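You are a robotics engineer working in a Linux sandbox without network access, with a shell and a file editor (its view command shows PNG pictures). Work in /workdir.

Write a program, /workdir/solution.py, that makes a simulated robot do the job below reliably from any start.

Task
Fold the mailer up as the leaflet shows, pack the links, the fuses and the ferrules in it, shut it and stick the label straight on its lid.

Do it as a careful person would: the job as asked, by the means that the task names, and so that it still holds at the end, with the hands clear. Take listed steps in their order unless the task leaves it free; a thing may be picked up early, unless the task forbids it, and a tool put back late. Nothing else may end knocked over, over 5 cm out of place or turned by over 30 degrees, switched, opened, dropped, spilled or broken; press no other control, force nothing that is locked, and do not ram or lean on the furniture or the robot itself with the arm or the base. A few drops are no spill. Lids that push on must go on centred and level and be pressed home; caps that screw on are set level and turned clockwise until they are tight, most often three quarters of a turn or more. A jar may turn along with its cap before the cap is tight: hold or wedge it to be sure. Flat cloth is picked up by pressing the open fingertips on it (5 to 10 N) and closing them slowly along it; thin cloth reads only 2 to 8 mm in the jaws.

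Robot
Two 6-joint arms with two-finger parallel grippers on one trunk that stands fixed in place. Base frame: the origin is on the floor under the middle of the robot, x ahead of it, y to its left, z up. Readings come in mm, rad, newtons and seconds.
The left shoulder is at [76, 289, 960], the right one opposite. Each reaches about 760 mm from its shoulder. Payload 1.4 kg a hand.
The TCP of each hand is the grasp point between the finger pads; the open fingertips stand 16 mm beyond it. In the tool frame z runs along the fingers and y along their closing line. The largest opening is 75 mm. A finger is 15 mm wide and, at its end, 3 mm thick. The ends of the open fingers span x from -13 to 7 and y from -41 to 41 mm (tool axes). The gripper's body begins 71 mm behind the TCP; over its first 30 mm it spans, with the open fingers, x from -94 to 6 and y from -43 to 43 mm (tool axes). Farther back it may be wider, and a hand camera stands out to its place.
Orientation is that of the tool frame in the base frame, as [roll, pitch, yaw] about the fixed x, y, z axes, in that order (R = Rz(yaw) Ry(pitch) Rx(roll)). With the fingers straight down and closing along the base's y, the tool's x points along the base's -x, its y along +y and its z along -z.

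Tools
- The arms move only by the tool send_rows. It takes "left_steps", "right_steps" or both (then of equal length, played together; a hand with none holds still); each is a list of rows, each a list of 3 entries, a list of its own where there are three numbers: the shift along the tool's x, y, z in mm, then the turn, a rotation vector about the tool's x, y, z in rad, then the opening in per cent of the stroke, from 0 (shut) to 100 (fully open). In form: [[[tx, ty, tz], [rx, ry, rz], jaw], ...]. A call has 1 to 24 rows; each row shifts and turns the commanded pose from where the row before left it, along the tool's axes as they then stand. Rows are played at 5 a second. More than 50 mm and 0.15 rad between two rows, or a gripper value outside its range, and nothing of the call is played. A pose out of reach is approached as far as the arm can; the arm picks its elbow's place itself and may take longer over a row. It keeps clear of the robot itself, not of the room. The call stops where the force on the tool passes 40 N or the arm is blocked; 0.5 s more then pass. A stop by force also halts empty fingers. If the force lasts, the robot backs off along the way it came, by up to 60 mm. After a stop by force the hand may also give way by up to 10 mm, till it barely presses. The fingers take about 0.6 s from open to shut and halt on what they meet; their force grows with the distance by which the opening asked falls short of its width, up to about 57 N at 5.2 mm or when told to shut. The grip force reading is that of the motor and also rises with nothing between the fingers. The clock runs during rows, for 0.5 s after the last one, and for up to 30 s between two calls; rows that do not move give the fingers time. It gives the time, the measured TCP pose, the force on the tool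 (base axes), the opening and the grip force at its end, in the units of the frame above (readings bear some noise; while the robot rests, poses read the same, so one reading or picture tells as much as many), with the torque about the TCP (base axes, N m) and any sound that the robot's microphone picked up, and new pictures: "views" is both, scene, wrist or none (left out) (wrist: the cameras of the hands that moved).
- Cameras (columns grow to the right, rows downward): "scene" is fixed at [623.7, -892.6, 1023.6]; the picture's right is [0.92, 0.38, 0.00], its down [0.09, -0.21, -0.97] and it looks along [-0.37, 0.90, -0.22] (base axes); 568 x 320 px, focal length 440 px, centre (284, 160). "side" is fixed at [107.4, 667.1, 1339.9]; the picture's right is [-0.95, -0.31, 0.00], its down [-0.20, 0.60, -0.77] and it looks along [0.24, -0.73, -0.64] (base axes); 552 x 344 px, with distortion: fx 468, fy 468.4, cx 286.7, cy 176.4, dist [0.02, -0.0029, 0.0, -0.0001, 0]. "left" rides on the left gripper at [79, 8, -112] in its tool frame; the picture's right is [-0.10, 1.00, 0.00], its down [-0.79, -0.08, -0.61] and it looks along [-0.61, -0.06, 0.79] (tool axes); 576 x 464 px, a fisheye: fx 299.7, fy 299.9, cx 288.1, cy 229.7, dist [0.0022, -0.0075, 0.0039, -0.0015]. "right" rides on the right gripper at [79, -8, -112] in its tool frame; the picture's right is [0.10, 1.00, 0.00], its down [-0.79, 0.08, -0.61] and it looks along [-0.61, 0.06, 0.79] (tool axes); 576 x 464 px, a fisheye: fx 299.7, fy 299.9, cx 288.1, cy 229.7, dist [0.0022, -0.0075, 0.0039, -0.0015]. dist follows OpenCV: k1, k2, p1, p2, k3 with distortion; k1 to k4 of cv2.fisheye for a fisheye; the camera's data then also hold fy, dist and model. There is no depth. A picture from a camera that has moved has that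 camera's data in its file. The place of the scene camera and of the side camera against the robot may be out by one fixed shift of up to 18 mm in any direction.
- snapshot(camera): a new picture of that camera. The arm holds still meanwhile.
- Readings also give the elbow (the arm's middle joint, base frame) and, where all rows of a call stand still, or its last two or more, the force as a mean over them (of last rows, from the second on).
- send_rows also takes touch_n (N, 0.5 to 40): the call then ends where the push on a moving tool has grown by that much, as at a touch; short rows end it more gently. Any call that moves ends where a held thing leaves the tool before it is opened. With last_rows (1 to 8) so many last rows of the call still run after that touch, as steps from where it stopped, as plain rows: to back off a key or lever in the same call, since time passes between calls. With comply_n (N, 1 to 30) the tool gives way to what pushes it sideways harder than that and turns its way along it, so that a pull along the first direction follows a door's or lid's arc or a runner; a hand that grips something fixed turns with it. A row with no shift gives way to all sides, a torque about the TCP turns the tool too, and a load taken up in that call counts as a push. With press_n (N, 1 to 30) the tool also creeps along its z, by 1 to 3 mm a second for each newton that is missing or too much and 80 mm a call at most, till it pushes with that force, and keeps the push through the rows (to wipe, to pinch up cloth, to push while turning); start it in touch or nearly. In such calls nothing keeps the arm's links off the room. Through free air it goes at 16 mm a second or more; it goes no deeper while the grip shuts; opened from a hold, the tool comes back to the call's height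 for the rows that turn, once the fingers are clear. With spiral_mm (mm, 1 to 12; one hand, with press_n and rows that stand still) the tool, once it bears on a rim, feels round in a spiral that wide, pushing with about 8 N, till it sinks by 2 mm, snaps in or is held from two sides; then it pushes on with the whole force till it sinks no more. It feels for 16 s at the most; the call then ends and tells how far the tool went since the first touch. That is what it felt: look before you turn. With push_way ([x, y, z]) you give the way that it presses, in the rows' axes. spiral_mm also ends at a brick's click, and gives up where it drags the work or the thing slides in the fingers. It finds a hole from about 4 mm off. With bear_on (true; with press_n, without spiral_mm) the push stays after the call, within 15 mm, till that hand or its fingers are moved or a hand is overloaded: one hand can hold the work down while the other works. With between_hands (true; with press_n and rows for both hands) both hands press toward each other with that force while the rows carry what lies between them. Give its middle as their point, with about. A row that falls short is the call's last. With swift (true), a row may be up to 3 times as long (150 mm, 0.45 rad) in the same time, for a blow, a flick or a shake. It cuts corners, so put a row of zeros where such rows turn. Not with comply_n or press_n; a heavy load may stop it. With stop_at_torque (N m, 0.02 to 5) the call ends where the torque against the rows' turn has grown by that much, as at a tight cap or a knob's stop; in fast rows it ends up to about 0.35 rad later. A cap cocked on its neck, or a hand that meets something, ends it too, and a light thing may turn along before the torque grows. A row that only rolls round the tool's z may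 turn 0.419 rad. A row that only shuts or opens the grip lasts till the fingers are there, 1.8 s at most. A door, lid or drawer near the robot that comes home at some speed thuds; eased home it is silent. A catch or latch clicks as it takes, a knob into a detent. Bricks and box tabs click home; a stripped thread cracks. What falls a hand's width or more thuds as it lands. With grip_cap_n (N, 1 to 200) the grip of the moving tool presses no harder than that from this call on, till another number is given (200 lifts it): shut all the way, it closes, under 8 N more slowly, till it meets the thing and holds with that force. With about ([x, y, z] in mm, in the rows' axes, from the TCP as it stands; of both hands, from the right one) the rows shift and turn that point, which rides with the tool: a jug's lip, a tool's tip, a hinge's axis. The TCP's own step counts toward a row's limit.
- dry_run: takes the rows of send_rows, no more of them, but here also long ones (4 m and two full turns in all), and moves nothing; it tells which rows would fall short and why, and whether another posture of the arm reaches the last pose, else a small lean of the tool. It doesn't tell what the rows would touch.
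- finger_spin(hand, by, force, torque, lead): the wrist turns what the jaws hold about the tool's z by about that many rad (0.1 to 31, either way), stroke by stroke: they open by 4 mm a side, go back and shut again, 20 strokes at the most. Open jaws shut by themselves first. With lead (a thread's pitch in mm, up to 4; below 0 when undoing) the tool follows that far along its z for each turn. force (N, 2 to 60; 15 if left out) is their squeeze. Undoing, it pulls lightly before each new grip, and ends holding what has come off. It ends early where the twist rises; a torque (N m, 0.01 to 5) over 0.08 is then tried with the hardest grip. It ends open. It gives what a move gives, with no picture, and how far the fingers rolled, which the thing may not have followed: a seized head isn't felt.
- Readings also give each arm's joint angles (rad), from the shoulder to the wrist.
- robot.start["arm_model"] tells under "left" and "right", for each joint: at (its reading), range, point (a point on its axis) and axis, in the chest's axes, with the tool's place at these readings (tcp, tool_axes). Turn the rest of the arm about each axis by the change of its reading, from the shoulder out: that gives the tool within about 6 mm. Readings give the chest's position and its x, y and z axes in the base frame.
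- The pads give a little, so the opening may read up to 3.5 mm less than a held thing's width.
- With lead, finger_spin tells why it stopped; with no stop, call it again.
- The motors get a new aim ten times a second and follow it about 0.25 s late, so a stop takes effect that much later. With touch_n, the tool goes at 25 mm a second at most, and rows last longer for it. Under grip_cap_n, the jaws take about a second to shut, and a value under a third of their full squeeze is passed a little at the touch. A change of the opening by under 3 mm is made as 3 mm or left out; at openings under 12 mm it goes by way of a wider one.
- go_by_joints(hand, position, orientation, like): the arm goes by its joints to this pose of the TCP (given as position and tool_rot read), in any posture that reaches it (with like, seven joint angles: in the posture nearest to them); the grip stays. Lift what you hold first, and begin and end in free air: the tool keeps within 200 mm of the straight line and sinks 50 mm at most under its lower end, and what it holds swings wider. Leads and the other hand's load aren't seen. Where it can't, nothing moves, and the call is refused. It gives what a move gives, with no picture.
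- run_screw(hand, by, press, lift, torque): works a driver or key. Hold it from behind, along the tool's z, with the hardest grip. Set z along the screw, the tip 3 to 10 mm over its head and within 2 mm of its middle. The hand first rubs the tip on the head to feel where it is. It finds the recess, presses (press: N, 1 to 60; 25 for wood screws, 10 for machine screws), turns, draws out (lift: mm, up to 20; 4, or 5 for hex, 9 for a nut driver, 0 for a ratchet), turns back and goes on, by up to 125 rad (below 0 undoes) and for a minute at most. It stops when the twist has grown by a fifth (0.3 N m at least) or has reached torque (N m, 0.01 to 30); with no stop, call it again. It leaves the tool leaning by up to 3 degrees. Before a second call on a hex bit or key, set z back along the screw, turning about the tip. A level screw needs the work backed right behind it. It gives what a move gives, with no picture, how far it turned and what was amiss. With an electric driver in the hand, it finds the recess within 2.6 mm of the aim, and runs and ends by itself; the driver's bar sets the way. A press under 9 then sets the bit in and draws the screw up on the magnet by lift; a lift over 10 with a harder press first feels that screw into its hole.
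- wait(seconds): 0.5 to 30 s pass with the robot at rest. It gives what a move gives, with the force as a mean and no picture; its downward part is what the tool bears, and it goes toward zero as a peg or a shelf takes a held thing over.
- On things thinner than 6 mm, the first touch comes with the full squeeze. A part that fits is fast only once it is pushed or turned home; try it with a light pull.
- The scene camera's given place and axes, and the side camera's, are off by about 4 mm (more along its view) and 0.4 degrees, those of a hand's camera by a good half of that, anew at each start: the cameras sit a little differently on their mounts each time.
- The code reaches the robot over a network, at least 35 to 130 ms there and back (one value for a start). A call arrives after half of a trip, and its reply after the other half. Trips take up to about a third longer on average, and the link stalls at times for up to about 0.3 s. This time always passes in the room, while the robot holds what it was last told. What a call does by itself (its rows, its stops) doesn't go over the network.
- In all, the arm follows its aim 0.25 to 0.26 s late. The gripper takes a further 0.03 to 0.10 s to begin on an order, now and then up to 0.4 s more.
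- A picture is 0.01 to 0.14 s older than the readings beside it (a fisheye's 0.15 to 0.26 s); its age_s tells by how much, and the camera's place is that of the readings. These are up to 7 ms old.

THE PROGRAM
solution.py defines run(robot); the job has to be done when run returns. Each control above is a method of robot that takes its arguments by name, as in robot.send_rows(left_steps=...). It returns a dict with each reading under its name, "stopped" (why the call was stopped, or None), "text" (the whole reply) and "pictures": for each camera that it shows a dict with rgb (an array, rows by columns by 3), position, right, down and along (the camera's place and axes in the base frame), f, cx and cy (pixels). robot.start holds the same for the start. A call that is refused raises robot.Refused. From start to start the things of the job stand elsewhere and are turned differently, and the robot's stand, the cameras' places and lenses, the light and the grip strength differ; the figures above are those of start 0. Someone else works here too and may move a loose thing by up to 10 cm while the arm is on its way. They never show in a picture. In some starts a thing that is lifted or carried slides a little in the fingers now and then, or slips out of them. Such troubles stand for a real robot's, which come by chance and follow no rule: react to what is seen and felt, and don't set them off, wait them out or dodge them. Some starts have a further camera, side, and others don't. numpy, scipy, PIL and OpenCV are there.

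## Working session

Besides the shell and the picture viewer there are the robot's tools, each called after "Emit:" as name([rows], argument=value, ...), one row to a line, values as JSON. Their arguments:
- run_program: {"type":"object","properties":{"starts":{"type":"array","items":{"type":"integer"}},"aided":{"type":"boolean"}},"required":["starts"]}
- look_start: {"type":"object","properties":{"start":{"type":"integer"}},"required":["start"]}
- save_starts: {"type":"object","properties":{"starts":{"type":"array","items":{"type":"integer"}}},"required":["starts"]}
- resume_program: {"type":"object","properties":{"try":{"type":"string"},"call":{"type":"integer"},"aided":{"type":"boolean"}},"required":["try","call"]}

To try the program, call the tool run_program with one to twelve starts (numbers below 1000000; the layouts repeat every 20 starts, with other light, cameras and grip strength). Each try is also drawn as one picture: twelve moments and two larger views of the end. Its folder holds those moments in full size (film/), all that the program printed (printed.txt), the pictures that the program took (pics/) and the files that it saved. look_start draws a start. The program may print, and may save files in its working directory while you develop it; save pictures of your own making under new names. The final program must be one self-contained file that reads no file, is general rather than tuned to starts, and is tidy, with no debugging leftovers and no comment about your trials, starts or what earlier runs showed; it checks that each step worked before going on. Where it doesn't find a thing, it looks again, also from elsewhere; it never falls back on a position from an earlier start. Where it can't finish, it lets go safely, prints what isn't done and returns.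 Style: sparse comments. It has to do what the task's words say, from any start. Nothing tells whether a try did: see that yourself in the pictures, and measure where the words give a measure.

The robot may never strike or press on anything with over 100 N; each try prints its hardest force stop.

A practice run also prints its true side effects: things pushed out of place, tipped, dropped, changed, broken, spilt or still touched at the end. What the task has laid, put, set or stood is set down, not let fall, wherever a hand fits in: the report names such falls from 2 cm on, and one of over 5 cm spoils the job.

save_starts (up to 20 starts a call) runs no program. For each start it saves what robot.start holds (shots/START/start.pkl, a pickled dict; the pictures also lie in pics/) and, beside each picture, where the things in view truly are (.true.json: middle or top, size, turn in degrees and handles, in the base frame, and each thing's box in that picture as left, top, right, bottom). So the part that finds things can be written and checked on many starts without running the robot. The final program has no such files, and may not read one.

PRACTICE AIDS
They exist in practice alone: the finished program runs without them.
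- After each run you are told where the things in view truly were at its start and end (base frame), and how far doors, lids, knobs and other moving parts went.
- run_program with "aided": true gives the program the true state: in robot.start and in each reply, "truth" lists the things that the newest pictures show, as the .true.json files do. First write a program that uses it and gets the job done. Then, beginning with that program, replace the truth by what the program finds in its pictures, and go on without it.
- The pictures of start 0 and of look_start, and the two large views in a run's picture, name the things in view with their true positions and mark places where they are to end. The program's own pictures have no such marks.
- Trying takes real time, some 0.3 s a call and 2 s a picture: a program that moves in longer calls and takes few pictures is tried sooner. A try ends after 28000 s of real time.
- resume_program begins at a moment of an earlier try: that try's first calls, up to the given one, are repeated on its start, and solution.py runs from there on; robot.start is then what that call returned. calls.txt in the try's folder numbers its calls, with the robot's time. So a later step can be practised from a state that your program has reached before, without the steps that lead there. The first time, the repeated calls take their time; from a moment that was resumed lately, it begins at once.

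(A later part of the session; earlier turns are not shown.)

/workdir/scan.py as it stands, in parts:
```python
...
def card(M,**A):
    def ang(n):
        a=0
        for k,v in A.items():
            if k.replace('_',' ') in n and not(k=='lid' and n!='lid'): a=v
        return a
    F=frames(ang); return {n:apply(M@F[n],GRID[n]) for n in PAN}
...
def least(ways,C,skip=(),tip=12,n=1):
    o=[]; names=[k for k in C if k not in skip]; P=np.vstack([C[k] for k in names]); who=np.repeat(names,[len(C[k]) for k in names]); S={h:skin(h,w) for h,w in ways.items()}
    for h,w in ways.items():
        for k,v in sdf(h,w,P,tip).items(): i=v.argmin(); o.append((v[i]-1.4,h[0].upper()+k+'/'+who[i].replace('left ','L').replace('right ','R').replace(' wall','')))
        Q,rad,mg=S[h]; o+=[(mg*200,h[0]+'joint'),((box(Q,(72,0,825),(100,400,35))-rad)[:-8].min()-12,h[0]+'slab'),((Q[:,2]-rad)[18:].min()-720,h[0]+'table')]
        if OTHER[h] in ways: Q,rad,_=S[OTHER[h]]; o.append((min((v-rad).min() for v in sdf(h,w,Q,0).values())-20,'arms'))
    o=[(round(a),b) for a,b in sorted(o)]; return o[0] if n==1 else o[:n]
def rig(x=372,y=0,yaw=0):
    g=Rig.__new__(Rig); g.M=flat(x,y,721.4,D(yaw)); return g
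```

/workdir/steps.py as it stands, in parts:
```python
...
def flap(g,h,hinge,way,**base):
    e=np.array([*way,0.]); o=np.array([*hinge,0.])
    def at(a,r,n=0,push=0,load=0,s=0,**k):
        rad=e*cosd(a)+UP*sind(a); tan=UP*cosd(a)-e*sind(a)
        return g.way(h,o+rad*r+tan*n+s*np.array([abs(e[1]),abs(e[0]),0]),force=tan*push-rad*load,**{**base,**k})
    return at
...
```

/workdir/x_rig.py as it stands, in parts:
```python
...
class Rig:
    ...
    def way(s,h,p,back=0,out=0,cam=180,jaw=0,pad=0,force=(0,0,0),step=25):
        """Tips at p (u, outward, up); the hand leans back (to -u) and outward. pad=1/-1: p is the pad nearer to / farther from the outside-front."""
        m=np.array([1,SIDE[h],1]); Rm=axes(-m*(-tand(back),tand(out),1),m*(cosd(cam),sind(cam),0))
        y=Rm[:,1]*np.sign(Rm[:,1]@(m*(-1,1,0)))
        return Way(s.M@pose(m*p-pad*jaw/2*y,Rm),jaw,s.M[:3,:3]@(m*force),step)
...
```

```bash
cd /workdir && cat steps.py
```

```text
def hold(g,h,u,v,back=0,out=40,cam=90,jaw=0,press=20,top=110,also={}):
    w=lambda z,**k: g.way(h,(u,v,z),back,out,cam,jaw,**k)
    g.go({h:[w(top),w(12),w(1,step=4),w(2,force=(0,0,-press))],**also},'held')
def release(g,h,up=110):
    A=g.aim[h]; g.go({h:[A._replace(force=A.force*0,step=5),A._replace(T=pose((0,0,up))@A.T,force=A.force*0,step=20)]})
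def flap(g,h,hinge,way,**base):
    e=np.array([*way,0.]); o=np.array([*hinge,0.])
    def at(a,r,n=0,push=0,load=0,s=0,**k):
        rad=e*cosd(a)+UP*sind(a); tan=UP*cosd(a)-e*sind(a)
        return g.way(h,o+rad*r+tan*n+s*np.array([abs(e[1]),abs(e[0]),0]),force=tan*push-rad*load,**{**base,**k})
    return at
def pin(g,h,hinge,way,length,to=60,P=9,follow=.5,fast=7,**k):
    o=OTHER[h]; H=g.aim[o]; at=flap(g,h,hinge,way,**k); key='out' if way[1] else 'back'; r=length+2
    g.go({h:[at(0,r+7,30),at(0,r+7,5,step=10),at(0,r+7,-1.4,step=2.5),at(0,r+7,-1.4,-4)]})
    g.go({h:[at(0,r+1,-1.4,-4,3,step=2)]+[at(0,r,-1.4,-4,P*f) for f in (.6,.8,1)],o:[H]*4+[H._replace(force=H.force+g.M[:3,:2]@(np.array(way)*(1,SIDE[h]))*3)]},'pinned')
    arc=lambda a,p,**kk: at(a,r,-1.4,1.5,p,**{key:k.get(key,0)+follow*max(a-8,0)},**kk)
    g.go({h:[at(0,r,-1.4,0,P),arc(10,P,step=fast*.7)]+[arc(a,p,step=fast) for a,p in zip(np.linspace(10,to,4)[1:],(P,P*.8,P*.6))]},'creased',views='wrist')
    g.go({h:[arc(to,0),at(to,length+25,10,step=10,**{key:k.get(key,0)+follow*(to-8)})],o:[H]},'let',views='wrist')
def turned(g,W,point,axis,a,**k):
    return W._replace(T=g.M@screw(np.array(point,float),np.array(axis,float),D(a))@inv(g.M)@W.T,**k)
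def handle(g,h=L):
    o=OTHER[h]; k=dict(back=0,out=2)
    g.go({h:[g.way(h,(84,137,90),**k)],o:[g.way(o,(88,30,110),10,40,150)]})
    hold(g,o,88,30,10,40,150)
    pin(g,h,(84,79.9),(0,1),47,to=50,**k)
def handle2(g,h=L):
    o=OTHER[h]; release(g,o,60); hold(g,o,-12,52,0,42,90,60,press=28,top=60)
    at=flap(g,h,(92,79.9),(0,1),out=45,back=-24,step=8,jaw=40,pad=1)
    g.go({h:[at(0,62,45),at(0,60,4),at(0,44,3,step=5)]},'under',views='wrist')
    g.go({h:[at(a,r,-1.4,1.5) for a,r in ((14,41),(30,37),(45,32),(45,26))]+[at(45,26,-1.4,jaw=3)]+[at(45,26,0,jaw=0)]*3},'pinch',views='wrist',grip_cap_n=35)
def back_wall(g,h=L):
    o=OTHER[h]; W=g.aim[h]
    lift=lambda a,W=W,f=1: turned(g,W,(51.5,0,0),(0,-1,0),a,step=12,force=g.M[:3,:3]@np.array([-sind(a),0,cosd(a)])*f)
    g.go({h:[lift(a) for a in (15,30,45,63)]},'58',views='wrist'); g.wait(3)
    g.go({h:[lift(40),lift(24,f=0),lift(24,f=0)._replace(jaw=30),lift(24,W._replace(T=W.T@pose((0,0,-45)),jaw=30),0)]},'rest',views='wrist')
def back_wall2(g,h=L):
    o=OTHER[h]
    at=flap(g,h,(51.5,0),(1,0),step=15); arc=lambda a,r,out,f=0,v=48: at(a,r,-4,f,s=v,out=out,back=np.interp(a,(35,80),(30,0)))
    g.go({h:[arc(28,130,55,v=185),arc(12,175,62,v=150),arc(7,192,64,v=80),arc(7,192,64)]},'behind',views='wrist')
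    g.go({h:[arc(a,r,64,1) for a,r in ((20,190),(35,186),(50,182),(65,178),(80,170),(88,150))]},'88',views='wrist')
    g.go({h:[arc(a,r,64) for a,r in ((75,150),(60,165),(45,180),(30,186))]},'rest',views='wrist')
    release(g,o,40); hold(g,o,0,176,0,45,90,70,top=40)
    g.go({h:[arc(a,r,out,f) for a,r,out,f in ((45,182,64,0),(60,170,64,.5),(80,150,60,1),(100,130,50,1.5))]},'100',views='wrist')
    g.go({h:[arc(a,r,45,f) for a,r,f in ((120,120,1.5),(139,115,1.8))]},'140',views='wrist')
    g.wait(25)
    g.go({h:[arc(a,125,60) for a in (120,100,80,62)]+[arc(60,125,60,v=160)]},'off',views='both')
def side_hold(g,h,press=28,top=60,**k): hold(g,h,-8,145,0,40,90,60,press,top,**k)
def drag(g,x,y,yaw,u=20,v=180,out=15,press=7):
    goal=flat(x,y,721.4,D(yaw)); w=lambda h,z,**k: g.way(h,(u,v,z),0,out,180,**k)
    g.go({h:[w(h,90)] for h in HANDS}); g.go({h:[w(h,12),w(h,1,step=4),w(h,1.4,force=(0,0,-press))] for h in HANDS},'down')
    for i in range(3):
        d=gap(g.M,goal)
        if np.linalg.norm(d[:2])<6 and abs(d[5])<D(2): break
        P={}
        for h in HANDS:
            W=g.aim[h]; T=goal@inv(g.M)@W.T; m=T[:3,3]-W.T[:3,3]; F=W.force+m/max(np.linalg.norm(m),8)*press*.5
            P[h]=(W,T,F,np.linalg.norm(m))
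        n=max(p[3] for p in P.values())/9
        g.go({h:[W._replace(force=F),W._replace(T=T,force=F,step=m/n),W._replace(T=T)] for h,(W,T,F,m) in P.items()},'drag',views='wrist')
        g.look()
    g.go({h:[g.aim[h]._replace(force=np.zeros(3)),w(h,60)] for h in HANDS})
def edge_lift(g,h,hinge,way,length,a0,angles,lean,F,P=6,deep=15,more=lambda a:{},**k):
    "the finger's face takes the raised edge and carries it round; lean(a) in degrees, away from the hinge"
    o=OTHER[h]; at=flap(g,h,hinge,way,**k); key='out' if way[1] else 'back'; d=min(length*sind(a0),deep); half=2+.156*d
    def on(a,push=F,load=None,away=0,**kk):
        l=lean(a); w=a+l; psi=w-9
        r,n=(length-d*sind(w)+half*cosd(w),-1.4-d*cosd(w)-half*sind(w)) if psi<90 else (length-d,-4)
        return at(a,r+away,n,push,P*np.clip(1-psi/60,0,1) if load is None else load,**{key:l},**more(a),**kk)
    W=on(a0,0,0,10); low=d<deep
    g.go({h:[W._replace(T=pose((0,0,30+d))@W.T),W._replace(T=pose((0,0,5))@W.T,step=10),W._replace(step=2.5)]})
    g.go({h:[on(a0,-2*low,0,10),on(a0,-2*low,2,1,step=2.5),on(a0,-2*low)]+[on(a,step=7) for a in [a0+1]+angles]},'up',views='wrist')
    return on
def front_wall(g,h=L):
    o=OTHER[h]; k=dict(back=1,cam=90)
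    g.go({h:[g.way(h,(-120,150,130),**k),g.way(h,(-131,-45,100),**k)]}); side_hold(g,o)
    pin(g,h,(-51.5,-45),(-1,0),71,to=45,P=11,follow=.35,**k)
def front_wall2(g,h=L):
    a0=g.angle('front wall')
    edge_lift(g,h,(-51.5,-32),(-1,0),71,a0,[a for a in (20,35,50,70,90) if a>a0+8],lambda a:np.interp(a,(10,50),(2,12)),2.5,cam=90,more=lambda a:dict(out=np.interp(a,(15,50),(0,22))))
    at=flap(g,h,(-51.5,-25),(-1,0),cam=90,step=10,back=8,out=25)
    g.go({h:[at(a,57,-4,f) for a,f in ((100,2.7),(118,2.8),(140,3.4))]},'140',views='wrist')
    g.wait(25)
    g.go({h:[at(a,57,-4) for a in (120,100,80,62)]+[at(60,57,-4)._replace(T=pose((0,0,70))@at(60,57,-4).T)]},'off',views='wrist')
def ear(g,h,w,secs=12):
    a=g.angle('front wall' if w<0 else 'back wall')+3; e_=np.array([w*cosd(a),0,sind(a)]); m=np.array([-w*sind(a),0,cosd(a)]); V=np.array([0,1.,0])
    def at(e,r=29,s=17,f=0,lift=0,step=9):
        rad=V*cosd(e)+m*sind(e); tan=m*cosd(e)-V*sind(e)
        back,out,cam=[np.interp(e,(0,40,75,105,140),x) for x in (((10,38,36,20,20),(42,42,38,25,14),(180,180,95,90,90)) if w>0 else ((15,12,10,5,0),(32,34,36,38,38),[90]*5))]
        return g.way(h,np.array([51.5*w,79.9,lift])+e_*s+rad*r-tan*5,back,out,cam,force=tan*f,step=step)
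    g.go({h:[at(-15,75,lift=70,step=25),at(-12,68,lift=10,step=20),at(-14,54,step=12),at(-8,40)]})
    g.go({h:[at(e,r,f=2.3) for e,r in ((0,36),(20,32),(40,29),(58,29),(75,29),(100,29),(115,29))]+[at(133,s=15,f=2.5)]},'ear',views='wrist')
    g.wait(secs)
    g.go({h:[at(e,s=13) for e in (120,100,75)]+[at(75,36,s=13)._replace(T=pose(g.M[:3,:3]@(0,SIDE[h]*v,z))@at(75,36,s=13).T,step=20) for v,z in ((25,5),(60,70))]},'off',views='wrist')
def ears(g,h):
    ear(g,h,1); g.look(); ear(g,h,-1); g.look()
def first_half(g):
    handle(g); g.look(); handle2(g); back_wall(g); g.look(); back_wall2(g); release(g,R,40); g.look()
    drag(g,372,10,0); g.look(); front_wall(g); g.look(); front_wall2(g); g.look()
    ears(g,L); release(g,R,60); side_hold(g,L,20); ears(g,R)
def side_way(g,h,o,t,i,r=42,lean=30,back=25,jaw=0,push=0,u=0,n=1.4,**k):
    "the inner fingertip on the inner wall, r from its crease, at these three crease angles"
    e=lambda a:np.array([0,cosd(a),sind(a)]); a=o+t+i
    p=np.array([u,83.1,0])+71.1*e(o)+6.9*e(o+t)+r*e(a)-n*e(a+90)
    return g.way(h,p,back,lean,180,jaw,-1,force=e(a+90)*push,**k)
def base_hold(g,h,press=24,top=60): hold(g,h,5,62,9,43,90,38,press,top)
def side_on(g,h,o,t,i,d,lean,back,push=1,**k):
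    "the finger's face behind the inner wall's far edge, its tip d past the edge"
    e=lambda a:np.array([0,cosd(a),sind(a)]); a=o+t+i; f=99-lean
    E=np.array([0,83.1,0])+71.1*e(o)+6.9*e(o+t)+69*e(a)-1.4*e(a+90); m=max(a,f)
    return g.way(h,E-d*e(m)-2*e(m+90),back,lean,180,force=e(m+90)*push,**k)
def side_up(g,h):
    g.go({h:[g.way(h,(0,239,90),0,2)]})
    pin(g,h,(0,159),(0,1),71,to=68,P=11,follow=.35,back=0,out=2)
def side_up2(g,h,i0=15):
    d=min(69*sind(i0),20); W=side_on(g,h,0,0,i0,d,25,0,0); sh=lambda v,z,st: W._replace(T=pose(g.M[:3,:3]@(0,SIDE[h]*v,z))@W.T,step=st)
    g.go({h:[sh(25,30,20),sh(12,5,10),sh(10,1,3),sh(1,1,3)]})
    g.go({h:[side_on(g,h,*k,step=8) for k in ((2,8,i0+10,d,30,5),(12,10,i0+15,22,32,15),(30,10,i0+12,25,35,25),(55,8,i0+8,27,35,30),(80,8,i0+8,27,32,30),(92,10,i0+10,27,30,30))]},'stood',views='wrist')
def side_w(g,h,a,r,lean,jaw,push=2.5,**k): return side_way(g,h,90,40,a-130,r,lean,30,jaw,push,step=7,**k)
def side_v(g,h,z,jaw,back=30,**k): return g.way(h,(0,79.7,z),back,0,180,jaw,**{'step':6,**k})
def side_down(g,h):
    g.go({h:[side_w(g,h,205,45,10,62),side_w(g,h,232,45,6,46)]},'down',views='wrist')
    g.go({h:[side_v(g,h,28,30),side_v(g,h,26,16)]},'near',views='wrist')
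    g.go({h:[side_v(g,h,26,0)]*5},'squeezed',views='wrist',grip_cap_n=30)
def side_off(g,h): g.go({h:[side_v(g,h,26,30),side_v(g,h,26,45),side_v(g,h,110,45,step=15)]},'off',views='wrist')
def need(g,name,lo,hi=999):
    a=g.angle(name)
    if not lo<=a<=hi: log('FAILED',name,a); raise SystemExit('failed')
def ear_way(g,h,w,a,e,r,s,lean,az,cam,f=0,n=5,step=9,lift=0):
    "the tip behind an ear; the hand leans toward az (0 outward, 90 to the front)"
    e_=np.array([w*cosd(a),0,sind(a)]); m=np.array([-w*sind(a),0,cosd(a)]); V=np.array([0,1.,0])
    rad=V*cosd(e)+m*sind(e); tan=m*cosd(e)-V*sind(e); t=tand(lean)
    return g.way(h,np.array([51.5*w,79.9,lift])+e_*s+rad*r-tan*n,math.degrees(math.atan(t*sind(az))),math.degrees(math.atan(t*cosd(az))),cam,force=tan*f,step=step)
def shifted(g,h,W,u,v,z,step=20): return W._replace(T=pose(g.M[:3,:3]@(u,SIDE[h]*v,z))@W.T,step=step,force=W.force*0)
EARS={1:((0,28,50,75,100,125,155),(52,52,52,51,46,40,38),(2,22,35,47,58,76,88),(180,185,188,188,182,180,180)),-1:((0,30,60,90,125,155),(45,45,45,42,34,26),(26,12,3,0,-5,-18),(90,90,90,90,90,82))}
def ear_at(g,h,w,a,e,r=31,f=0,**k):
    K=EARS[w]; return ear_way(g,h,w,a+np.interp(e,(0,40,90,150),(4,4,0,-4)),e,r,np.interp(e,(0,40,90,155),(12,14,18,13)),*[np.interp(e,K[0],x) for x in K[1:]],f,**k)
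def ear2(g,h,w,secs=8,top=150):
    wall='front wall' if w<0 else 'back wall'; name=f'{h} {wall[:-5]} ear'; a=g.angle(wall); e0=g.angle(name); at=lambda *p,**k: ear_at(g,h,w,a,*p,**k)
    W=at(e0,38,n=20)
    g.go({h:[shifted(g,h,W,0,50,65,25),shifted(g,h,W,0,32,12),W._replace(step=8)]})
    g.go({h:[at(e,r,2.3) for e,r in ((0,38),(20,36),(40,33),(60,31),(80,31),(100,30),(120,30),(138,30),(top,30)) if e>e0-5]},'ear2',views='wrist')
    g.wait(secs)
    g.go({h:[at(e) for e in (130,100,75)]+[shifted(g,h,at(75),0,30,10),shifted(g,h,at(75),0,60,70)]},'off',views='wrist')
def side_stroke(g,h):
    def w(o,t,i,r,lean,jaw,f=1,drag=.7,st=5):
        W=side_way(g,h,o,t,i,r,lean,30,jaw,step=st); a=o+t+i; F=f*112/(r+5); m=np.array([1,SIDE[h],1])
        return W._replace(force=g.M[:3,:3]@(m*(0,-sind(a)+drag*cosd(a),cosd(a)+drag*sind(a)))*F)
    g.go({h:[w(86,8,40,30,22,75,.5,-.5),w(87,8,36,14,18,75,.4,-.5)]},'root',views='wrist')
    g.go({h:[w(90,15,42,14,16,75),w(90,45,40,22,10,75)]},'stroke',views='wrist')
    g.go({h:[w(90,75,40,34,6,66),w(90,90,42,44,4,54)]},'over',views='wrist')
    g.go({h:[w(90,90,58,47,2,42,1,0),side_v(g,h,28,28),side_v(g,h,26,16)]},'near',views='wrist')
    g.go({h:[side_v(g,h,26,0)]*5},'squeezed',views='wrist',grip_cap_n=30)
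def side_palm(g,h,forces=(12,22,32)):
    w=lambda z,jaw,F=0,**k: g.way(h,(20,79.7,z),38,0,180,jaw,force=(.2*F,0,-F),**{'step':5,**k})
    g.go({h:[side_v(g,h,26,15),w(22,15),w(11,13)]},'low',views='wrist'); g.at={h:(6,0,-87)}
    g.go({h:[w(11,0)]*5},'light',views='wrist',grip_cap_n=8)
    for F in forces: g.go({h:[w(9,0,F)]*3},f'palm{F}',views='wrist'); log(g.local(h),g.r[h+'_gripper_width'])
    g.go({h:[w(9,0,F)]*5},'both',views='wrist',grip_cap_n=40)
    g.go({h:[w(11,0),w(11,20),w(26,20)]},'eased',views='wrist'); g.at={}
def nudge(g,h,w,top=95):
    wall='front wall' if w<0 else 'back wall'; a0=g.angle(wall)
    def at(a,f=0,gap=0,grow=0):
        s,v=(112,112) if w>0 else (48,55); t=np.array([-w*sind(a),0,cosd(a)])
        W=g.way(h,(w*(51.5+s*cosd(a)),v,s*sind(a)),*((0,58,180) if w>0 else (20,30,90)),force=t*f,step=10)
        return touch(g,W,h+' lid wing' if w>0 else wall,{wall:a},gap,grow)
    W=at(a0,0,10,8); A=lambda W: [shifted(g,h,W,0,50,20)] if w>0 else [shifted(g,h,W,0,20,60)]
    g.go({h:A(W)+[W,at(a0),at(85,.5+(w<0)*.5),at(top,.7+(w<0)*.9)]},'nudged',views='wrist')
    W=at(76,0,10,8); g.go({h:[at(85),W]+A(W)},'off',views='wrist')
def side_palm(g,h,forces=(10,20)):
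    w=lambda z,jaw,F=0,**k: g.way(h,(20,79.7,z),38,0,180,jaw,force=(.2*F,0,-F),**{'step':5,**k})
    g.go({h:[side_v(g,h,30,15),w(28,15),w(23,13)]},'low',views='wrist'); g.at={h:(6,0,-80)}
    g.go({h:[w(23,0)]*5},'light',views='wrist',grip_cap_n=8)
    for F in forces: g.go({h:[w(16,0,F)]*3},f'palm{F}',views='wrist'); log(g.local(h),g.r[h+'_gripper_width'])
    g.go({h:[w(16,0,F)]*5},'both',views='wrist',grip_cap_n=40)
    g.go({h:[w(19,0),w(19,20),w(28,20)]},'eased',views='wrist'); g.at={}
def side_all(g,h):
    side_up(g,h); g.look(); i0=g.angle(h+' inner wall')+g.angle(h+' wall top'); assert i0>8; side_up2(g,h,i0); g.look(); need(g,h+' outer wall',60)
    g.go({h:[side_w(g,h,150,42,26,75),side_w(g,h,181,45,16,75)]},'over',views='wrist'); side_down(g,h); side_palm(g,h); side_off(g,h)
```

```bash
cd /workdir && cat rep.py d.py scan.py lg.sh; ls runs | tail -5; ls start0/pics; ls v | head -30
```

```text
"""My own rough model of arms + blank, for designing motions offline."""
import mujoco, sys
exec(open('src/a_math.py').read())
D=math.radians
def mir(P): return [(u,-v) for u,v in P]
def rect(u0,u1,v0,v1): return [(u0,v0),(u1,v0),(u1,v1),(u0,v1)]
EAR=[(54.5,79.9),(57,127),(104,127),(119,103),(120.5,79.9)]
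WING=[(125.5,72),(127,85),(131,95),(142,111),(155,124),(167,134),(194,134),(216,72)]
TUCK=[(222.4,68),(268,66.5),(281,61),(287,47)]
PAN={'base':(None,None,None,0,rect(-51.5,51.5,-83.1,83.1)),
 'front wall':('base',(-51.5,0),(0,1),160,rect(-122.4,-51.5,-79.9,79.9)),
 'back wall':('base',(51.5,0),(0,-1),160,rect(51.5,122.4,-79.9,79.9)),
 'lid':('back wall',(122.4,0),(0,-1),144,rect(122.4,222.4,-72,72)),
 'tuck flap':('lid',(222.4,0),(0,-1),136,TUCK+mir(TUCK)[::-1])}
for n,s in (('left',1),('right',-1)):
    m=lambda P,a=1:[(a*u,s*v) for u,v in P]
    PAN.update({n+' front ear':('front wall',(0,s*79.9),(s,0),66,m(EAR,-1)),n+' back ear':('back wall',(0,s*79.9),(s,0),66,m(EAR)),
     n+' lid wing':('lid',(0,s*72),(s,0),90,m(WING)),n+' outer wall':('base',(0,s*83.1),(s,0),105,m(rect(-52.8,52.8,83.1,154.2))),
     n+' wall top':(n+' outer wall',(0,s*154.2),(s,0),108,m(rect(-48.5,48.5,154.2,161.1))),
     n+' inner wall':(n+' wall top',(0,s*161.1),(s,0),97,m([(-48.3,161.1),(48.3,161.1),(45.5,230),(-45.5,230)]))})
FING=[(0,2,-3.5,5),(30,6.9,-22,6),(50,15,-38,6),(68,23,-62,6),(76,23.5,-94,6),(87,23.5,-94,6)]
f=lambda a:' '.join('%.6g'%x for x in np.ravel(a))
mm=lambda a:f(np.array(a,float)/1000)
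class Refused(Exception): pass
class Robot:
    Refused=Refused
    def __init__(s,x=340,y=0,yaw=0,k=.11,dens=.5,mu=.55,muf=.75,frac=.535,seed=None):
        A='';B='';act='';s.frac=frac
        def panel(n):
            nonlocal A
            par,at,ax,L,P=PAN[n]; A+=f'<mesh name="{n}" vertex="{mm([(u,v,z) for u,v in P for z in (-1.35,1.35)])}"/>'
            j=f'<joint name="{n}" pos="{mm((*at,0))}" axis="{f((*ax,0))}" range="{D(-60)} {D(170 if "inner" in n or "top" in n or "ear" in n else 140)}" armature="2e-6" damping="{k*L/105*.02}" solimplimit=".99 .999 .001"/>' if par else '<freejoint/>'
            w=f'pos="{mm((x,y,721.4))}" euler="0 0 {D(yaw)}"' if not par else ''
            return f'<body name="{n}" {w}>{j}<geom name="{n}" type="mesh" mesh="{n}" density="{dens/.0027}" friction="{mu}" rgba=".85 .65 .4 1"/>'+''.join(panel(c) for c in PAN if PAN[c][0]==n)+'</body>'
        B+=panel('base')
        for i in range(len(FING)-1):
            for sg in (1,-1): A+=f'<mesh name="f{i}{sg}" vertex="{mm([(xx,sg*yy,16-d) for d,t,x0,x1 in FING[i:i+2] for xx in (x0,x1) for yy in (0,t)])}"/>'
        for h in HANDS:
            sd=SIDE[h]; ways=[[0,0,-sd],[0,1,0],[0,1,0],[0,1,0],[0,0,sd],[-sd,0,0]]; ct=2 if sd>0 else 4
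            G=f'contype="{ct}" conaffinity="{7-ct}" friction="{muf}" rgba="{".45 .5 .7 1" if sd>0 else ".45 .65 .5 1"}" mass="0"'
            B+=f'<body pos="0 {.3*sd} 0" gravcomp="1">'; nxt=list(JOINT_AT[1:])+[np.array([480,0,1284])]
            for i in range(6):
                kp=80 if i<3 else 10
                B+=f'<body gravcomp="1"><inertial pos="{mm((JOINT_AT[i]+nxt[i])/2)}" mass="{[.2,1.4,1,.45,.4,.6][i]}" diaginertia=".001 .001 .001"/><joint name="{h}{i}" pos="{mm(JOINT_AT[i])}" axis="{f(ways[i])}" armature="{.03 if i<3 else .002}" damping="{5 if i<3 else 1}" frictionloss="{kp*[3,12,7,5,7,5.5][i]/1000}" solimpfriction=".999 .9999 .001" solreffriction=".005 1"/>'
                act+=f'<position joint="{h}{i}" kp="{kp}"/>'
                if i==2: B+=f'<geom name="{h} forearm" type="capsule" size=".03" fromto="{mm([(140,0,1284),(325,0,1284)])}" {G}/>'
                if i==3: B+=f'<geom name="{h} motor" type="cylinder" size=".03" fromto="{mm([(399,0,1320),(399,0,1380)])}" {G}/>'
            B+=f'<body name="{h}" gravcomp="1" pos="{mm(TOOL_ZERO[:3,3])}" xyaxes="{f(TOOL_ZERO[:3,:2].T)}"><geom name="{h} palm" type="box" pos="{mm((-44,0,-82))}" size="{mm((50,42,11))}" {G}/><geom name="{h} neck" type="cylinder" size=".029" fromto="{mm([(-44,0,-90),(-44,0,-190)])}" {G}/><geom name="{h} camera" type="box" pos="{mm((84,8*sd,-118))}" size="{mm((12,12,12))}" {G}/><geom name="{h} stalk" type="capsule" size=".004" fromto="{mm([(-20,0,-118),(79,8*sd,-118)])}" {G}/>'
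            for sg in (1,-1):
                B+=f'<body gravcomp="1"><inertial pos="0 0 -.04" mass=".05" diaginertia="2e-5 2e-5 2e-5"/><joint name="{h}f{sg}" type="slide" axis="0 {sg} 0" armature=".3" damping="150"/>'+''.join(f'<geom name="{h} finger{i}{"+-"[sg<0]}" type="mesh" mesh="f{i}{sg}" {G}/>' for i in range(len(FING)-1))+'</body>'
                act+=f'<position joint="{h}f{sg}" kp="22000" forcerange="-57 57"/>'
            B+='</body>'*8
        B+='<body><geom name="slab" type="box" pos=".072 0 .825" size=".1 .4 .035" contype="0" conaffinity="0" group="3" rgba="0 0 0 0"/></body>'
        s.m=m=mujoco.MjModel.from_xml_string(f'<mujoco><compiler angle="radian"/><option timestep=".001" integrator="implicitfast" cone="elliptic" impratio="5" tolerance="1e-7"/><default><geom solimp=".99 .999 .001" solref=".0025 1"/></default><asset>{A}</asset><worldbody><geom name="table" type="plane" pos="0 0 .72" size="1 1 1" friction="{mu}" rgba=".8 .82 .8 1"/>{B}</worldbody><actuator>{act}</actuator></mujoco>')
        s.d=d=mujoco.MjData(m); s.names=list(PAN)[1:]; s.ja=np.array([m.joint(n).qposadr[0] for n in s.names]); s.ji=np.array([m.joint(n).id for n in s.names])
        s.k=np.array([k*PAN[n][3]/105 for n in s.names]); s.c=np.zeros(16); s.j=np.zeros(16); s.age=np.zeros(16); s.locked=np.zeros(16,bool)
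        s.cmd={};s.qc={};s.jaw={h:75. for h in HANDS};s.cap={h:57 for h in HANDS}; s.frames=[]; s.touch={}; s.peak=np.zeros(16); s.film=0; s.tf=0
        for i,h in enumerate(HANDS):
            s.cmd[h]=pose((300,SIDE[h]*250,950),axes(-UP,(-1,0,0))); s.qc[h]=inverse(h,s.cmd[h])[0]; a=m.joint(h+'0').qposadr[0]
            d.qpos[a:a+8]=d.ctrl[8*i:8*i+8]=np.r_[s.qc[h]-JOINT_ZERO,.0375,.0375]
        s.big=[[i for i in range(m.ngeom) if m.geom(i).name.startswith(h+' ') and m.geom(i).name.split()[1][:4] in('fore','moto','palm','neck','came','fing') and m.geom(i).name[-2:-1] not in list("024")] for h in HANDS]; s.near=s.slab=99; s.slabg=m.geom('slab').id
        s.tick(30); s.start=s.reply()
    def tick(s,n=1):
        m,d=s.m,s.d
        for _ in range(n):
            q=np.degrees(d.qpos[s.ja]); s.peak=np.maximum(s.peak,q); up=s.c+.7+.115*abs(s.c); load=(q-11)*.64>up
            s.age=np.where(load,s.age+.01,0); s.c=np.maximum(s.c,((q-11)*(s.frac+.125*(1-np.exp(-s.age/15)))-.7)/1.115*(q>12)-99*(q<=12)); s.c=np.minimum(s.c,q+30)
            b=(.7+.115*abs(s.c))/4; s.j=np.clip(s.j,q-b,q+b)
            for i in (s.names.index('left outer wall'),s.names.index('right outer wall')):
                if not s.locked[i] and q[i]>80 and q[i:i+3].sum()>267.5 and abs(q[i+1]-90)<25: s.locked[i:i+3]=True
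            pk=np.maximum(s.peak,11); kk=s.k*57.3*(1+.001*(pk-11))/(11+(1-s.frac)*(pk-11)); m.jnt_stiffness[s.ji]=np.where(s.locked,.5,5*kk); m.qpos_spring[s.ja]=np.radians(np.where(s.locked,90,(s.c+4*s.j)/5))
            mujoco.mj_step(m,d,10)
            if round(d.time*100)%5==0:
                for c in d.contact:
                    a,b=sorted((c.geom1,c.geom2))
                    if b>17 and c.dist<0: s.touch[m.geom(a).name+'/'+m.geom(b).name.replace('left ','L').replace('right ','R').replace('finger','f')]=1
            if round(d.time*100)%20==0:
                g=min((mujoco.mj_geomDistance(m,d,a,b,.03,None) or 1) if np.linalg.norm(d.geom_xpos[a]-d.geom_xpos[b])<.16 else 1 for a in s.big[0] for b in s.big[1])*1000; s.near=min(s.near,g)
                for a in s.big[0]+s.big[1]:
                    s.slab=min(s.slab,(mujoco.mj_geomDistance(m,d,a,s.slabg,.03,None)*1000 or 99) if 'fore' not in m.geom(a).name else 99)
            if s.film and d.time>s.tf: s.tf=d.time+s.film; s.shot()
    def angles(s): return dict(zip(s.names,np.degrees(s.d.qpos[s.ja])))
    def frame(s,n): b=s.d.body(n); return pose(b.xpos*1000,b.xmat.reshape(3,3))
    def reply(s,text=''):
        r={'clock':round(s.d.time,1),'stopped':None,'text':text,'pictures':{}}
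        for i,h in enumerate(HANDS):
            a=s.m.joint(h+'0').qposadr[0]; q=s.d.qpos[a:a+6]+JOINT_ZERO; T,P,W=chain(h,q)
            J=np.r_[np.cross(W,(T[:3,3]-P)/1000).T,W.T]
            r[h+'_position']=T[:3,3]; r[h+'_tool_rot']=Rotation.from_matrix(T[:3,:3]).as_euler('xyz'); r[h+'_gripper_width']=round(s.d.qpos[a+6:a+8].sum()*1000,1)
            r[h+'_force']=-np.linalg.lstsq(J.T,s.d.actuator_force[8*i:8*i+6],rcond=1e-3)[0][:3]
        B=s.frame('base'); r['truth']=[dict(name='mailer',centre=list(B[:3,3].round(1)),yaw=round(math.degrees(yaw_of(B))-90,1),tilt=round(math.degrees(math.acos(min(1,B[2,2])))))]+[dict(name='mailer '+n,now=round(a,1)) for n,a in s.angles().items()]
        if s.touch: r['text']+='['+' '.join(k.replace('left ','L').replace('right ','R').replace(' wall','').replace(' ','_') for k in s.touch)+']'
        r['text']+=(f' ARMS{s.near:.0f}' if s.near<25 else '')+(f' SLAB{s.slab:.0f}' if s.slab<15 else ''); s.near=s.slab=99
        s.touch={}
        return r
    def send_rows(s,left_steps=None,right_steps=None,grip_cap_n=None,**kw):
        rows={h:r for h,r in zip(HANDS,(left_steps,right_steps)) if r}; text=''
        for n in range(len(list(rows.values())[0])+3):
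            go={}
            for h in rows:
                i=HANDS.index(h); q=s.qc[h]
                if grip_cap_n: s.m.actuator_forcerange[8*i+6:8*i+8]=-min(57,grip_cap_n),min(57,grip_cap_n)
                if n<len(rows[h]):
                    t,w,j=rows[h][n]; s.cmd[h]=s.cmd[h]@twist(np.r_[t,w]); q,mg=inverse(h,s.cmd[h]); s.jaw[h]=j*.75
                    if mg<0: text=f'{h} out of reach {q.round(2)}'
                go[h]=(s.qc[h],q); s.qc[h]=q
            for k in range(20):
                for h,(a,b) in go.items():
                    i=8*HANDS.index(h); s.d.ctrl[i:i+6]=a+(b-a)*(k+1)/20-JOINT_ZERO
                    s.d.ctrl[i+6:i+8]+=np.clip((s.jaw[h] if s.jaw[h]>0 else -3)/2000-s.d.ctrl[i+6],-.0006,.0006)*(s.jaw[h]>0 or s.d.ctrl[i+6]>0)
                s.tick()
        return s.reply(text)
    def wait(s,seconds): s.tick(int(seconds*100)); return s.reply()
    def snapshot(s,camera): return {}
    def save(s): return {k:(mujoco.MjData.__copy__(v) if k=='d' else __import__('copy').deepcopy(v)) for k,v in s.__dict__.items() if k not in('m','frames')}
    def shot(s,tag='',views=None,W=230,H=190):
        ims=[]
        for az,el in views or getattr(s,'views',((150,25),)):
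            al=-np.array([math.cos(D(az))*math.cos(D(el)),math.sin(D(az))*math.cos(D(el)),math.sin(D(el))]); ri=unit(np.cross(al,UP)); do=np.cross(al,ri)
            o=s.d.body('base').xpos+np.array(getattr(s,'centre',(20,0,60)))/1000-al*.9; X,Y=np.meshgrid(np.arange(W)-W/2,np.arange(H)-H/2); F=getattr(s,'zoom',480)
            V=al+X[...,None]/F*ri+Y[...,None]/F*do; gid=np.zeros(W*H,np.int32); dist=np.zeros(W*H); nr=np.zeros(W*H*3)
            V=V.reshape(-1,3); V/=np.linalg.norm(V,axis=1)[:,None]; nr=nr.reshape(-1,3); ray=mujoco.mj_ray
            for i in range(W*H): ray(s.m,s.d,o,V[i],None,1,-1,gid[i:i+1],nr[i])
            im=s.m.geom_rgba[gid][:,:3]*(.55+.45*abs(nr.reshape(-1,3)@unit((.3,.5,.8))))[:,None]; im=im.reshape(H,W,3); G=s.m.geom_bodyid[gid].reshape(H,W)
            im[:-1,:-1][(G[1:,:-1]!=G[:-1,:-1])|(G[:-1,1:]!=G[:-1,:-1])]*=.4; ims.append(im)
        im=np.ascontiguousarray((np.vstack(ims)[...,::-1]*255).astype(np.uint8)); cv2.putText(im,f'{s.d.time:.1f} {tag}',(3,12),0,.45,(0,0,200)); s.frames.append(im)
    def sheet(s,cols=6,out='v/a.png'):
        F=s.frames+[s.frames[0]*0]*(-len(s.frames)%cols); cv2.imwrite(out,np.vstack([np.hstack(F[i:i+cols]) for i in range(0,len(F),cols)]))
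if __name__=='__main__':
    import time; t=time.time(); r=Robot(); r.wait(5); print(time.time()-t, r.m.body_subtreemass[1]); r.shot(); print(time.time()-t); r.sheet(1)
import sys,os
from rep import *
exec(open('x_rig.py').read()+open('x_card.py').read()+open('steps.py').read())
def begin(name=None,**k):
    r=Robot(**k)
    if name:
        st,gs=pickle.load(open(f'st/{name}.pkl','rb')); r.__dict__.update(st); r.start=r.reply(); return r,Rig(r,0,gs)
    return r,Rig(r,0)
def keep(name,r,g): os.makedirs('st',exist_ok=True); pickle.dump((r.save(),g.state()),open(f'st/{name}.pkl','wb'))
def cheat(r,name,a):
    i=r.names.index(name); r.c[i]=(a-.7)/1.115; r.j[i]=a+9; r.d.qpos[r.ja[i]]=D(a); r.tick(100)
def place(r,g,x,y,yaw=0,**ang):
    d=r.d; d.qpos[:3]=np.array([x,y,721.4])/1000; d.qpos[3:7]=[cosd(yaw/2),0,0,sind(yaw/2)]; d.qvel[:]=0; g.M=flat(x,y,721.4,D(yaw))
    for n,a in ang.items():
        for i,m in enumerate(r.names):
            if n.replace('_',' ') in m and not(n=='lid' and m!='lid'): r.c[i]=(a-.7)/1.115*(a>0); r.j[i]=a; d.qpos[r.ja[i]]=D(a); r.peak[i]=max(a/.6+11,0)*(a>0)
def clear(r,ways,lim=30,draw=None):
    "least distances: arms, slab, card vs non-tip parts, table; joint margin"
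    m,d=r.m,r.d; mg=9
    for h,w in ways.items():
        q,k=inverse(h,w.T@inv(END)); mg=min(mg,k); a=m.joint(h+'0').qposadr[0]; d.qpos[a:a+8]=np.r_[q-JOINT_ZERO,w.jaw/2000,w.jaw/2000]
    mujoco.mj_kinematics(m,d); G={h:[i for i in range(m.ngeom) if m.geom(i).name.startswith(h+' ') and m.geom(i).name.split()[1][:4] in('fore','moto','palm','neck','came','fing','stal')] for h in ways}
    nm=lambda i:m.geom(i).name.replace('left ','L').replace('right ','R').replace('finger','f').replace(' wall','')
    def least(A,B):
        k,a,b=min((mujoco.mj_geomDistance(m,d,a,b,.06,None)*1000 or 99,a,b) for a in A for b in B); return f'{nm(a)}/{nm(b)} {k:.0f}; ' if k<lim else ''
    t=least(*G.values()) if len(G)>1 else ''
    for h in G:
        B=[i for i in G[h] if 'finger0' not in m.geom(i).name]; t+=least([i for i in G[h] if 'fore' not in m.geom(i).name],[r.slabg])+least(B,range(1,18))+least([i for i in B if 'finger1' not in m.geom(i).name],[0])
    if draw: r.shot(draw)
    return t+(f'JOINT {mg:.2f}' if mg<.12 else '')
if __name__=='__main__':
    try: exec(sys.argv[1])
    finally:
        print(open('log.txt').read().replace('base/Rf0+','').replace('base/Rf0-','').replace('base/Lf0+','').replace('base/Lf0-','').replace('[ ]','').replace('  ',' '))
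        if r.frames: r.sheet()
from d import *
FP=np.array([(0,2,-3.5),(16,4.5,-13),(30,7,-22),(50,15,-38),(68,23,-62),(76,23.5,-94),(87,23.5,-94)])
def _grid(P,st=5):
    P=np.array(P,float); G=np.stack(np.meshgrid(np.arange(P[:,0].min(),P[:,0].max(),st),np.arange(P[:,1].min(),P[:,1].max(),st)),-1).reshape(-1,2)
    G=G[[cv2.pointPolygonTest(np.float32(P),tuple(map(float,p)),False)>0 for p in G]]
    Ed=np.vstack([np.linspace(a,b,int(np.linalg.norm(a-b)/2)+2) for a,b in zip(P,np.roll(P,1,0))]); G=np.vstack([G.reshape(-1,2),Ed]); return np.c_[G,np.zeros(len(G))]
GRID={n:_grid(PAN[n][4]) for n in PAN}
def frames(ang):
    F={'base':np.eye(4)}
    for n,(par,at,ax,_,_) in PAN.items():
        if par: F[n]=F[par]@screw(np.array([*at,0.]),np.array([*ax,0.]),D(ang(n)))
    return F
def card(M,**A):
    def ang(n):
        a=0
        for k,v in A.items():
            if k.replace('_',' ') in n and not(k=='lid' and n!='lid'): a=v
        return a
    F=frames(ang); return {n:apply(M@F[n],GRID[n]) for n in PAN}
def seg(P,a,b): t=np.clip((P-a)@(b-a)/((b-a)@(b-a)),0,1); return np.linalg.norm(P-a-t[:,None]*(b-a),axis=1)
def box(P,c,h): q=abs(P-c)-h; return np.linalg.norm(np.maximum(q,0),axis=1)+np.minimum(q.max(1),0)
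def cyl(P,a,b,r):
    e=unit(b-a); t=(P-a)@e; q=np.c_[np.linalg.norm(P-a-t[:,None]*e,axis=1)-r,abs(t-np.linalg.norm(b-a)/2)-np.linalg.norm(b-a)/2]; return np.linalg.norm(np.maximum(q,0),axis=1)+np.minimum(q.max(1),0)
def links(h,T):
    q,mg=inverse(h,T); A=pose((0,300*SIDE[h],0)); ways=np.array([[0,0,-SIDE[h]],[0,1,0],[0,1,0],[0,1,0]],float); out=[]
    for at,w,a in zip(JOINT_AT,ways,q-JOINT_ZERO): A=A@screw(at,w,a); out.append(A)
    return apply(out[2],[(140,0,1284),(325,0,1284)]),apply(out[3],[(399,0,1320),(399,0,1380)]),apply(out[3],[(325,0,1284),(399,0,1330)]),mg
def sdf(h,w,P,tip=12):
    T=w.T@inv(END); Q=apply(inv(T),P); d=16-Q[:,2]; y=abs(Q[:,1])-w.jaw/2; fo,mo,li,mg=links(h,T); A=np.array
    q=np.c_[np.maximum(tip-d,d-87),np.maximum(Q[:,0]-6,(np.interp(d,FP[:,0],FP[:,2])-Q[:,0])*.75),np.maximum(-y,(y-np.interp(d,FP[:,0],FP[:,1]))*.95)]
    return {'finger':np.linalg.norm(np.maximum(q,0),axis=1)+np.minimum(q.max(1),0),'palm':box(Q,(-44,0,-82),(50,42,11)),'neck':cyl(Q,A([-44,0,-90.]),A([-44,0,-190.]),29),'camera':np.minimum(box(Q,(84,8*SIDE[h],-118),(12,12,12)),seg(Q,A([-20,0,-118.]),A([79,8*SIDE[h],-118.]))-4),'motor':np.minimum(cyl(P,*mo,30),seg(P,*li)-28),'fore':seg(P,*fo)-30}
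def skin(h,w):
    T=w.T@inv(END); fo,mo,li,mg=links(h,T); j=w.jaw/2
    P=[(x,s*(j+t),16-d) for d,t,x0 in FP for x in (x0,(x0+6)/2,6) for s in (1,-1)]+[(x,y,z) for x in (-94,-44,6) for y in (-42,0,42) for z in (-71,-93)]+[(84+a,8*SIDE[h]+b,-118+c) for a in (-12,12) for b in (-12,12) for c in (-12,12)]
    B=np.vstack([apply(T,[(-44,0,z) for z in range(-110,-171,-20)]),np.linspace(mo[0],mo[0]+(mo[1]-mo[0])*.7,3),np.linspace(*li,3)]); F=np.linspace(*fo,8)
    return np.vstack([apply(T,P),B,F]),np.r_[np.zeros(len(P)),np.full(len(B)+len(F),30)],mg
def least(ways,C,skip=(),tip=12,n=1):
    o=[]; names=[k for k in C if k not in skip]; P=np.vstack([C[k] for k in names]); who=np.repeat(names,[len(C[k]) for k in names]); S={h:skin(h,w) for h,w in ways.items()}
    for h,w in ways.items():
        for k,v in sdf(h,w,P,tip).items(): i=v.argmin(); o.append((v[i]-1.4,h[0].upper()+k+'/'+who[i].replace('left ','L').replace('right ','R').replace(' wall','')))
        Q,rad,mg=S[h]; o+=[(mg*200,h[0]+'joint'),((box(Q,(72,0,825),(100,400,35))-rad)[:-8].min()-12,h[0]+'slab'),((Q[:,2]-rad)[18:].min()-720,h[0]+'table')]
        if OTHER[h] in ways: Q,rad,_=S[OTHER[h]]; o.append((min((v-rad).min() for v in sdf(h,w,Q,0).values())-20,'arms'))
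    o=[(round(a),b) for a,b in sorted(o)]; return o[0] if n==1 else o[:n]
def rig(x=372,y=0,yaw=0):
    g=Rig.__new__(Rig); g.M=flat(x,y,721.4,D(yaw)); return g
cat $(ls -d runs/* | tail -1)/log.txt | tr -s ' ' | sed 's/\[ /[/g' | cut -c1-${1:-220}
039_start16
040_start16
041_start16
042_start16
043_start16
000_left.json
000_left.png
000_right.json
000_right.png
000_scene.json
000_scene.png
000_side.json
000_side.png
a.png
b.png
m_left_0.png
m_left_10.png
m_right_0.png
m_right_10.png
m_scene_0.png
m_scene_10.png
m_side_0.png
m_side_10.png
```

View /workdir/start0/pics/000_scene.png

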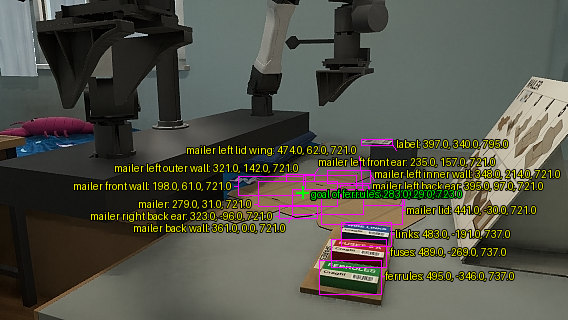

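```bash
cd /workdir && ls st; cat > t.py <<'E'
from scan import *
g=rig(372,0,0)
for bw in (50,90):
  C=card(g.M,back_wall=bw,left_back_ear=20)
  res=[]
  for pv in (0,-25,-45,-60,-72):
    for hu in (-10,5,20,35):
      for hb in (0,10,20):
        for ho in (35,45,55):
          for hc in (90,120,150):
            H=g.way(R,(hu,-pv+5,1.4),hb,ho,hc,0)
            s=least({R:H},C,skip=('base',))
            if s[0]<8: continue
            for a in (0,45):
              W=flap(g,L,(-51.5,pv),(-1,0),cam=90)(a,73,-1.4,back=1+.35*max(a-8,0))
              s=min(s,least({L:W,R:H},C,skip=('base','front wall','left front ear','right front ear')))
            res.append((s,pv,hu,hb,ho,hc))
  res.sort(reverse=True); print(bw,res[:6])
E
python3 t.py; sed -n 1,60p runs/034_start16/log.txt | tr -s ' ' | cut -c1-170 | head -40
```

```text
b1.pkl
back.pkl
bound.pkl
coll.pkl
e0.pkl
e1.pkl
ear.pkl
ears.pkl
front.pkl
side0.pkl
side1.pkl
stood.pkl
up.pkl
wing.pkl
50 [((18, 'lslab'), 0, 20, 0, 35, 120), ((18, 'lslab'), 0, 20, 0, 35, 90), ((18, 'lslab'), 0, 5, 0, 45, 120), ((18, 'lslab'), 0, 5, 0, 35, 120), ((18, 'lslab'), -25, 20, 0, 35, 120), ((18, 'lslab'), -25, 20, 0, 35, 90)]
90 [((-10, 'arms'), -45, -10, 0, 45, 90), ((-25, 'arms'), -60, -10, 10, 35, 90), ((-29, 'arms'), -45, 5, 10, 45, 90), ((-32, 'arms'), -60, 20, 20, 35, 90), ((-38, 'arms'), -60, -10, 20, 35, 120), ((-39, 'arms'), -45, -10, 20, 35, 120)]
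3 r e[-3 0 1] F[ 0 0 -2] [0 0] 3 
4 l e[-3 1 0] F[-5 2 0] r e[ 1 -1 -1] F[0 0 1] [0 0] 3 
5 held r e[-4 -3 1] F[-1 0 20] [0 1] 3 
6 l e[-1 2 -3] F[0 1 5] [0 1] 3 
7 pinned l e[-1 1 -2] F[-3 11 5] r e[-4 0 1] F[-2 -3 22] [0 1] 3 
8 creased l e[ 0 1 -1] F[2 3 2] [0 1] 3 Lback_ear=53 
9 let l e[ 1 -1 -1] F[ 1 -1 -1] r e[-4 -3 1] F[ 0 0 20] [0 1] 3 Lback_ear=24 
10 r e[ 0 -1 0] F[ 0 0 -1] [0 0] 3 Lback_ear=24 
12 held r e[-8 -6 -2] F[ 0 -1 28] [1 2] 3 Lback_ear=24 
13 under l e[ 0 1 -1] F[-2 1 1] [1 2] 3 Lback_ear=24 
14 pinch l e[ 0 5 -4] F[-1 0 1] [1 2] 3 Lback_ear=46 
15 58 l e[5 1 0] F[2 0 2] [1 2] 3 back=64 Lback_ear=46 
17 rest l e[-2 1 0] F[ 3 -1 -2] [1 2] 3 back=28 Lback_ear=28 
18 behind l e[0 2 1] F[-4 1 3] [0 0] 3 back=28 
19 88 l e[0 2 3] F[ 5 1 -2] [0 0] 3 back=86 lid=8 
20 rest l e[-1 2 0] F[-3 0 2] [0 0] 3 back=37 
21 r e[0 2 1] F[ 1 -1 -3] [0 0] 3 back=37 
22 held r e[-4 -1 1] F[ 1 0 20] [0 0] 2 back=37 Lback_ear=28 
23 100 l e[ 0 -2 4] F[3 1 0] [0 0] 2 1 back=98 Lback_ear=28 lid=8 
24 140 l e[2 1 0] F[3 2 3] [0 0] 2 back=136 lid=11 
26 off l e[-3 2 -1] F[-2 -1 0] [0 0] 3 Lback_ear=6 
27 r e[1 1 3] F[ 0 -1 -3] [0 0] 3 Lback_ear=6 
28 l e[-2 2 1] F[ 2 0 -2] r e[-1 1 -2] F[-4 -2 0] [0 0] 3 Lback_ear=6 
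29 down l e[-1 4 -2] F[0 1 6] r e[ 0 -2 0] F[ 1 -1 9] [0 0] 3 Lback_ear=6 
30 drag l e[ 0 5 -3] F[-2 0 6] r e[-4 -2 0] F[1 0 8] [39 -5] -1 Lback_ear=6 
31 drag l e[-5 4 -3] F[0 0 5] r e[-6 -3 0] F[-1 0 7] [4 0] 0 Lback_ear=6 
32 l e[-2 1 1] F[-1 0 -2] r e[-1 -2 -1] F[ 4 0 -2] [0 0] 0 Lback_ear=6 
33 l e[0 1 1] F[-2 6 0] [0 0] 0 back=77 
35 held r e[-9 -5 -3] F[ 1 -1 28] [0 0] 0 back=77 
36 l e[-1 2 -1] F[0 0 6] [0 0] 0 back=77 
37 pinned l e[5 7 0] F[-10 4 4] r e[-10 -5 -4] F[ 2 0 27] [5 0] -1 back=77 
38 creased l e[23 0 0] F[ 2 -4 -2] [11 0] -3 back=76 
39 let l e[2 2 0] F[ 1 1 -2] r e[-7 -4 -3] F[-3 0 27] [11 0] -3 back=76 
40 l e[-1 1 0] F[-1 0 3] [0 0] -3 back=76 
42 up l e[17 -2 8] F[-3 2 1] [4 1] -4 back=76 
43 140 l e[10 4 -3] F[-2 2 2] [4 1] -4 back=76 Lback_ear=6 
45 off l e[ 0 1 -1] F[ 0 0 -2] [4 1] -4 back=76 
46 l e[-2 2 -4] F[ 3 1 -2] [0 0] -4 Lback_ear=10 
48 ear l e[10 -4 7] F[-4 4 2] [0 0] -4 back=69 Lback_ear=150 
50 off l e[0 0 3] F[ 3 0 -2] [0 0] -4 Lback_ear=90 
```

```bash
cd /workdir && tail -12 solution.py | cut -c1-400 | grep -v STATE; ./lg.sh 200
```

```text
    side_up(g,h); g.look(); i0=g.angle(h+' inner wall')+g.angle(h+' wall top'); assert i0>8; side_up2(g,h,i0); g.look(); need(g,h+' outer wall',60)
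    g.go({h:[side_w(g,h,150,42,26,75),side_w(g,h,181,45,16,75)]},'over',views='wrist'); side_down(g,h); side_palm(g,h); side_off(g,h)

def run(robot):
    h=L
    at=flap(g,h,(-51.5,-25),(-1,0),cam=90,step=6,back=8,out=25)
    for a,f in ((148,3.4),(156,3.4),(160,6),(162,10)):
        g.go({h:[at(a,57,-4,f)]*2},f'{a}',views='wrist')
    g.wait(8)
    g.go({h:[at(a,57,-4,step=10) for a in (140,120,100,80,70)]},'off',views='wrist')
43 148 l e[-3 -3 7] F[-5 2 6] [0 0] -1 back=76 front=140 Lfront_ear=-6 Rfront_ear=-6 
44 156 l e[-6 -3 12] F[-6 3 10] [0 0] -1 back=76 front=142 Lfront_ear=-10 Rfront_ear=-11 
45 160 l e[-6 -3 12] F[-7 2 13] [0 0] -1 back=76 front=145 Lfront_ear=-16 Rfront_ear=-16 
46 162 l e[-5 -2 11] F[-6 2 16] [0 0] -1 back=76 front=148 Lfront_ear=-23 Rfront_ear=-23 
48 off l e[0 1 0] F[2 -2 0] [0 0] -1 back=76 front=92 Lfront_ear=-26 Rfront_ear=-26 
```

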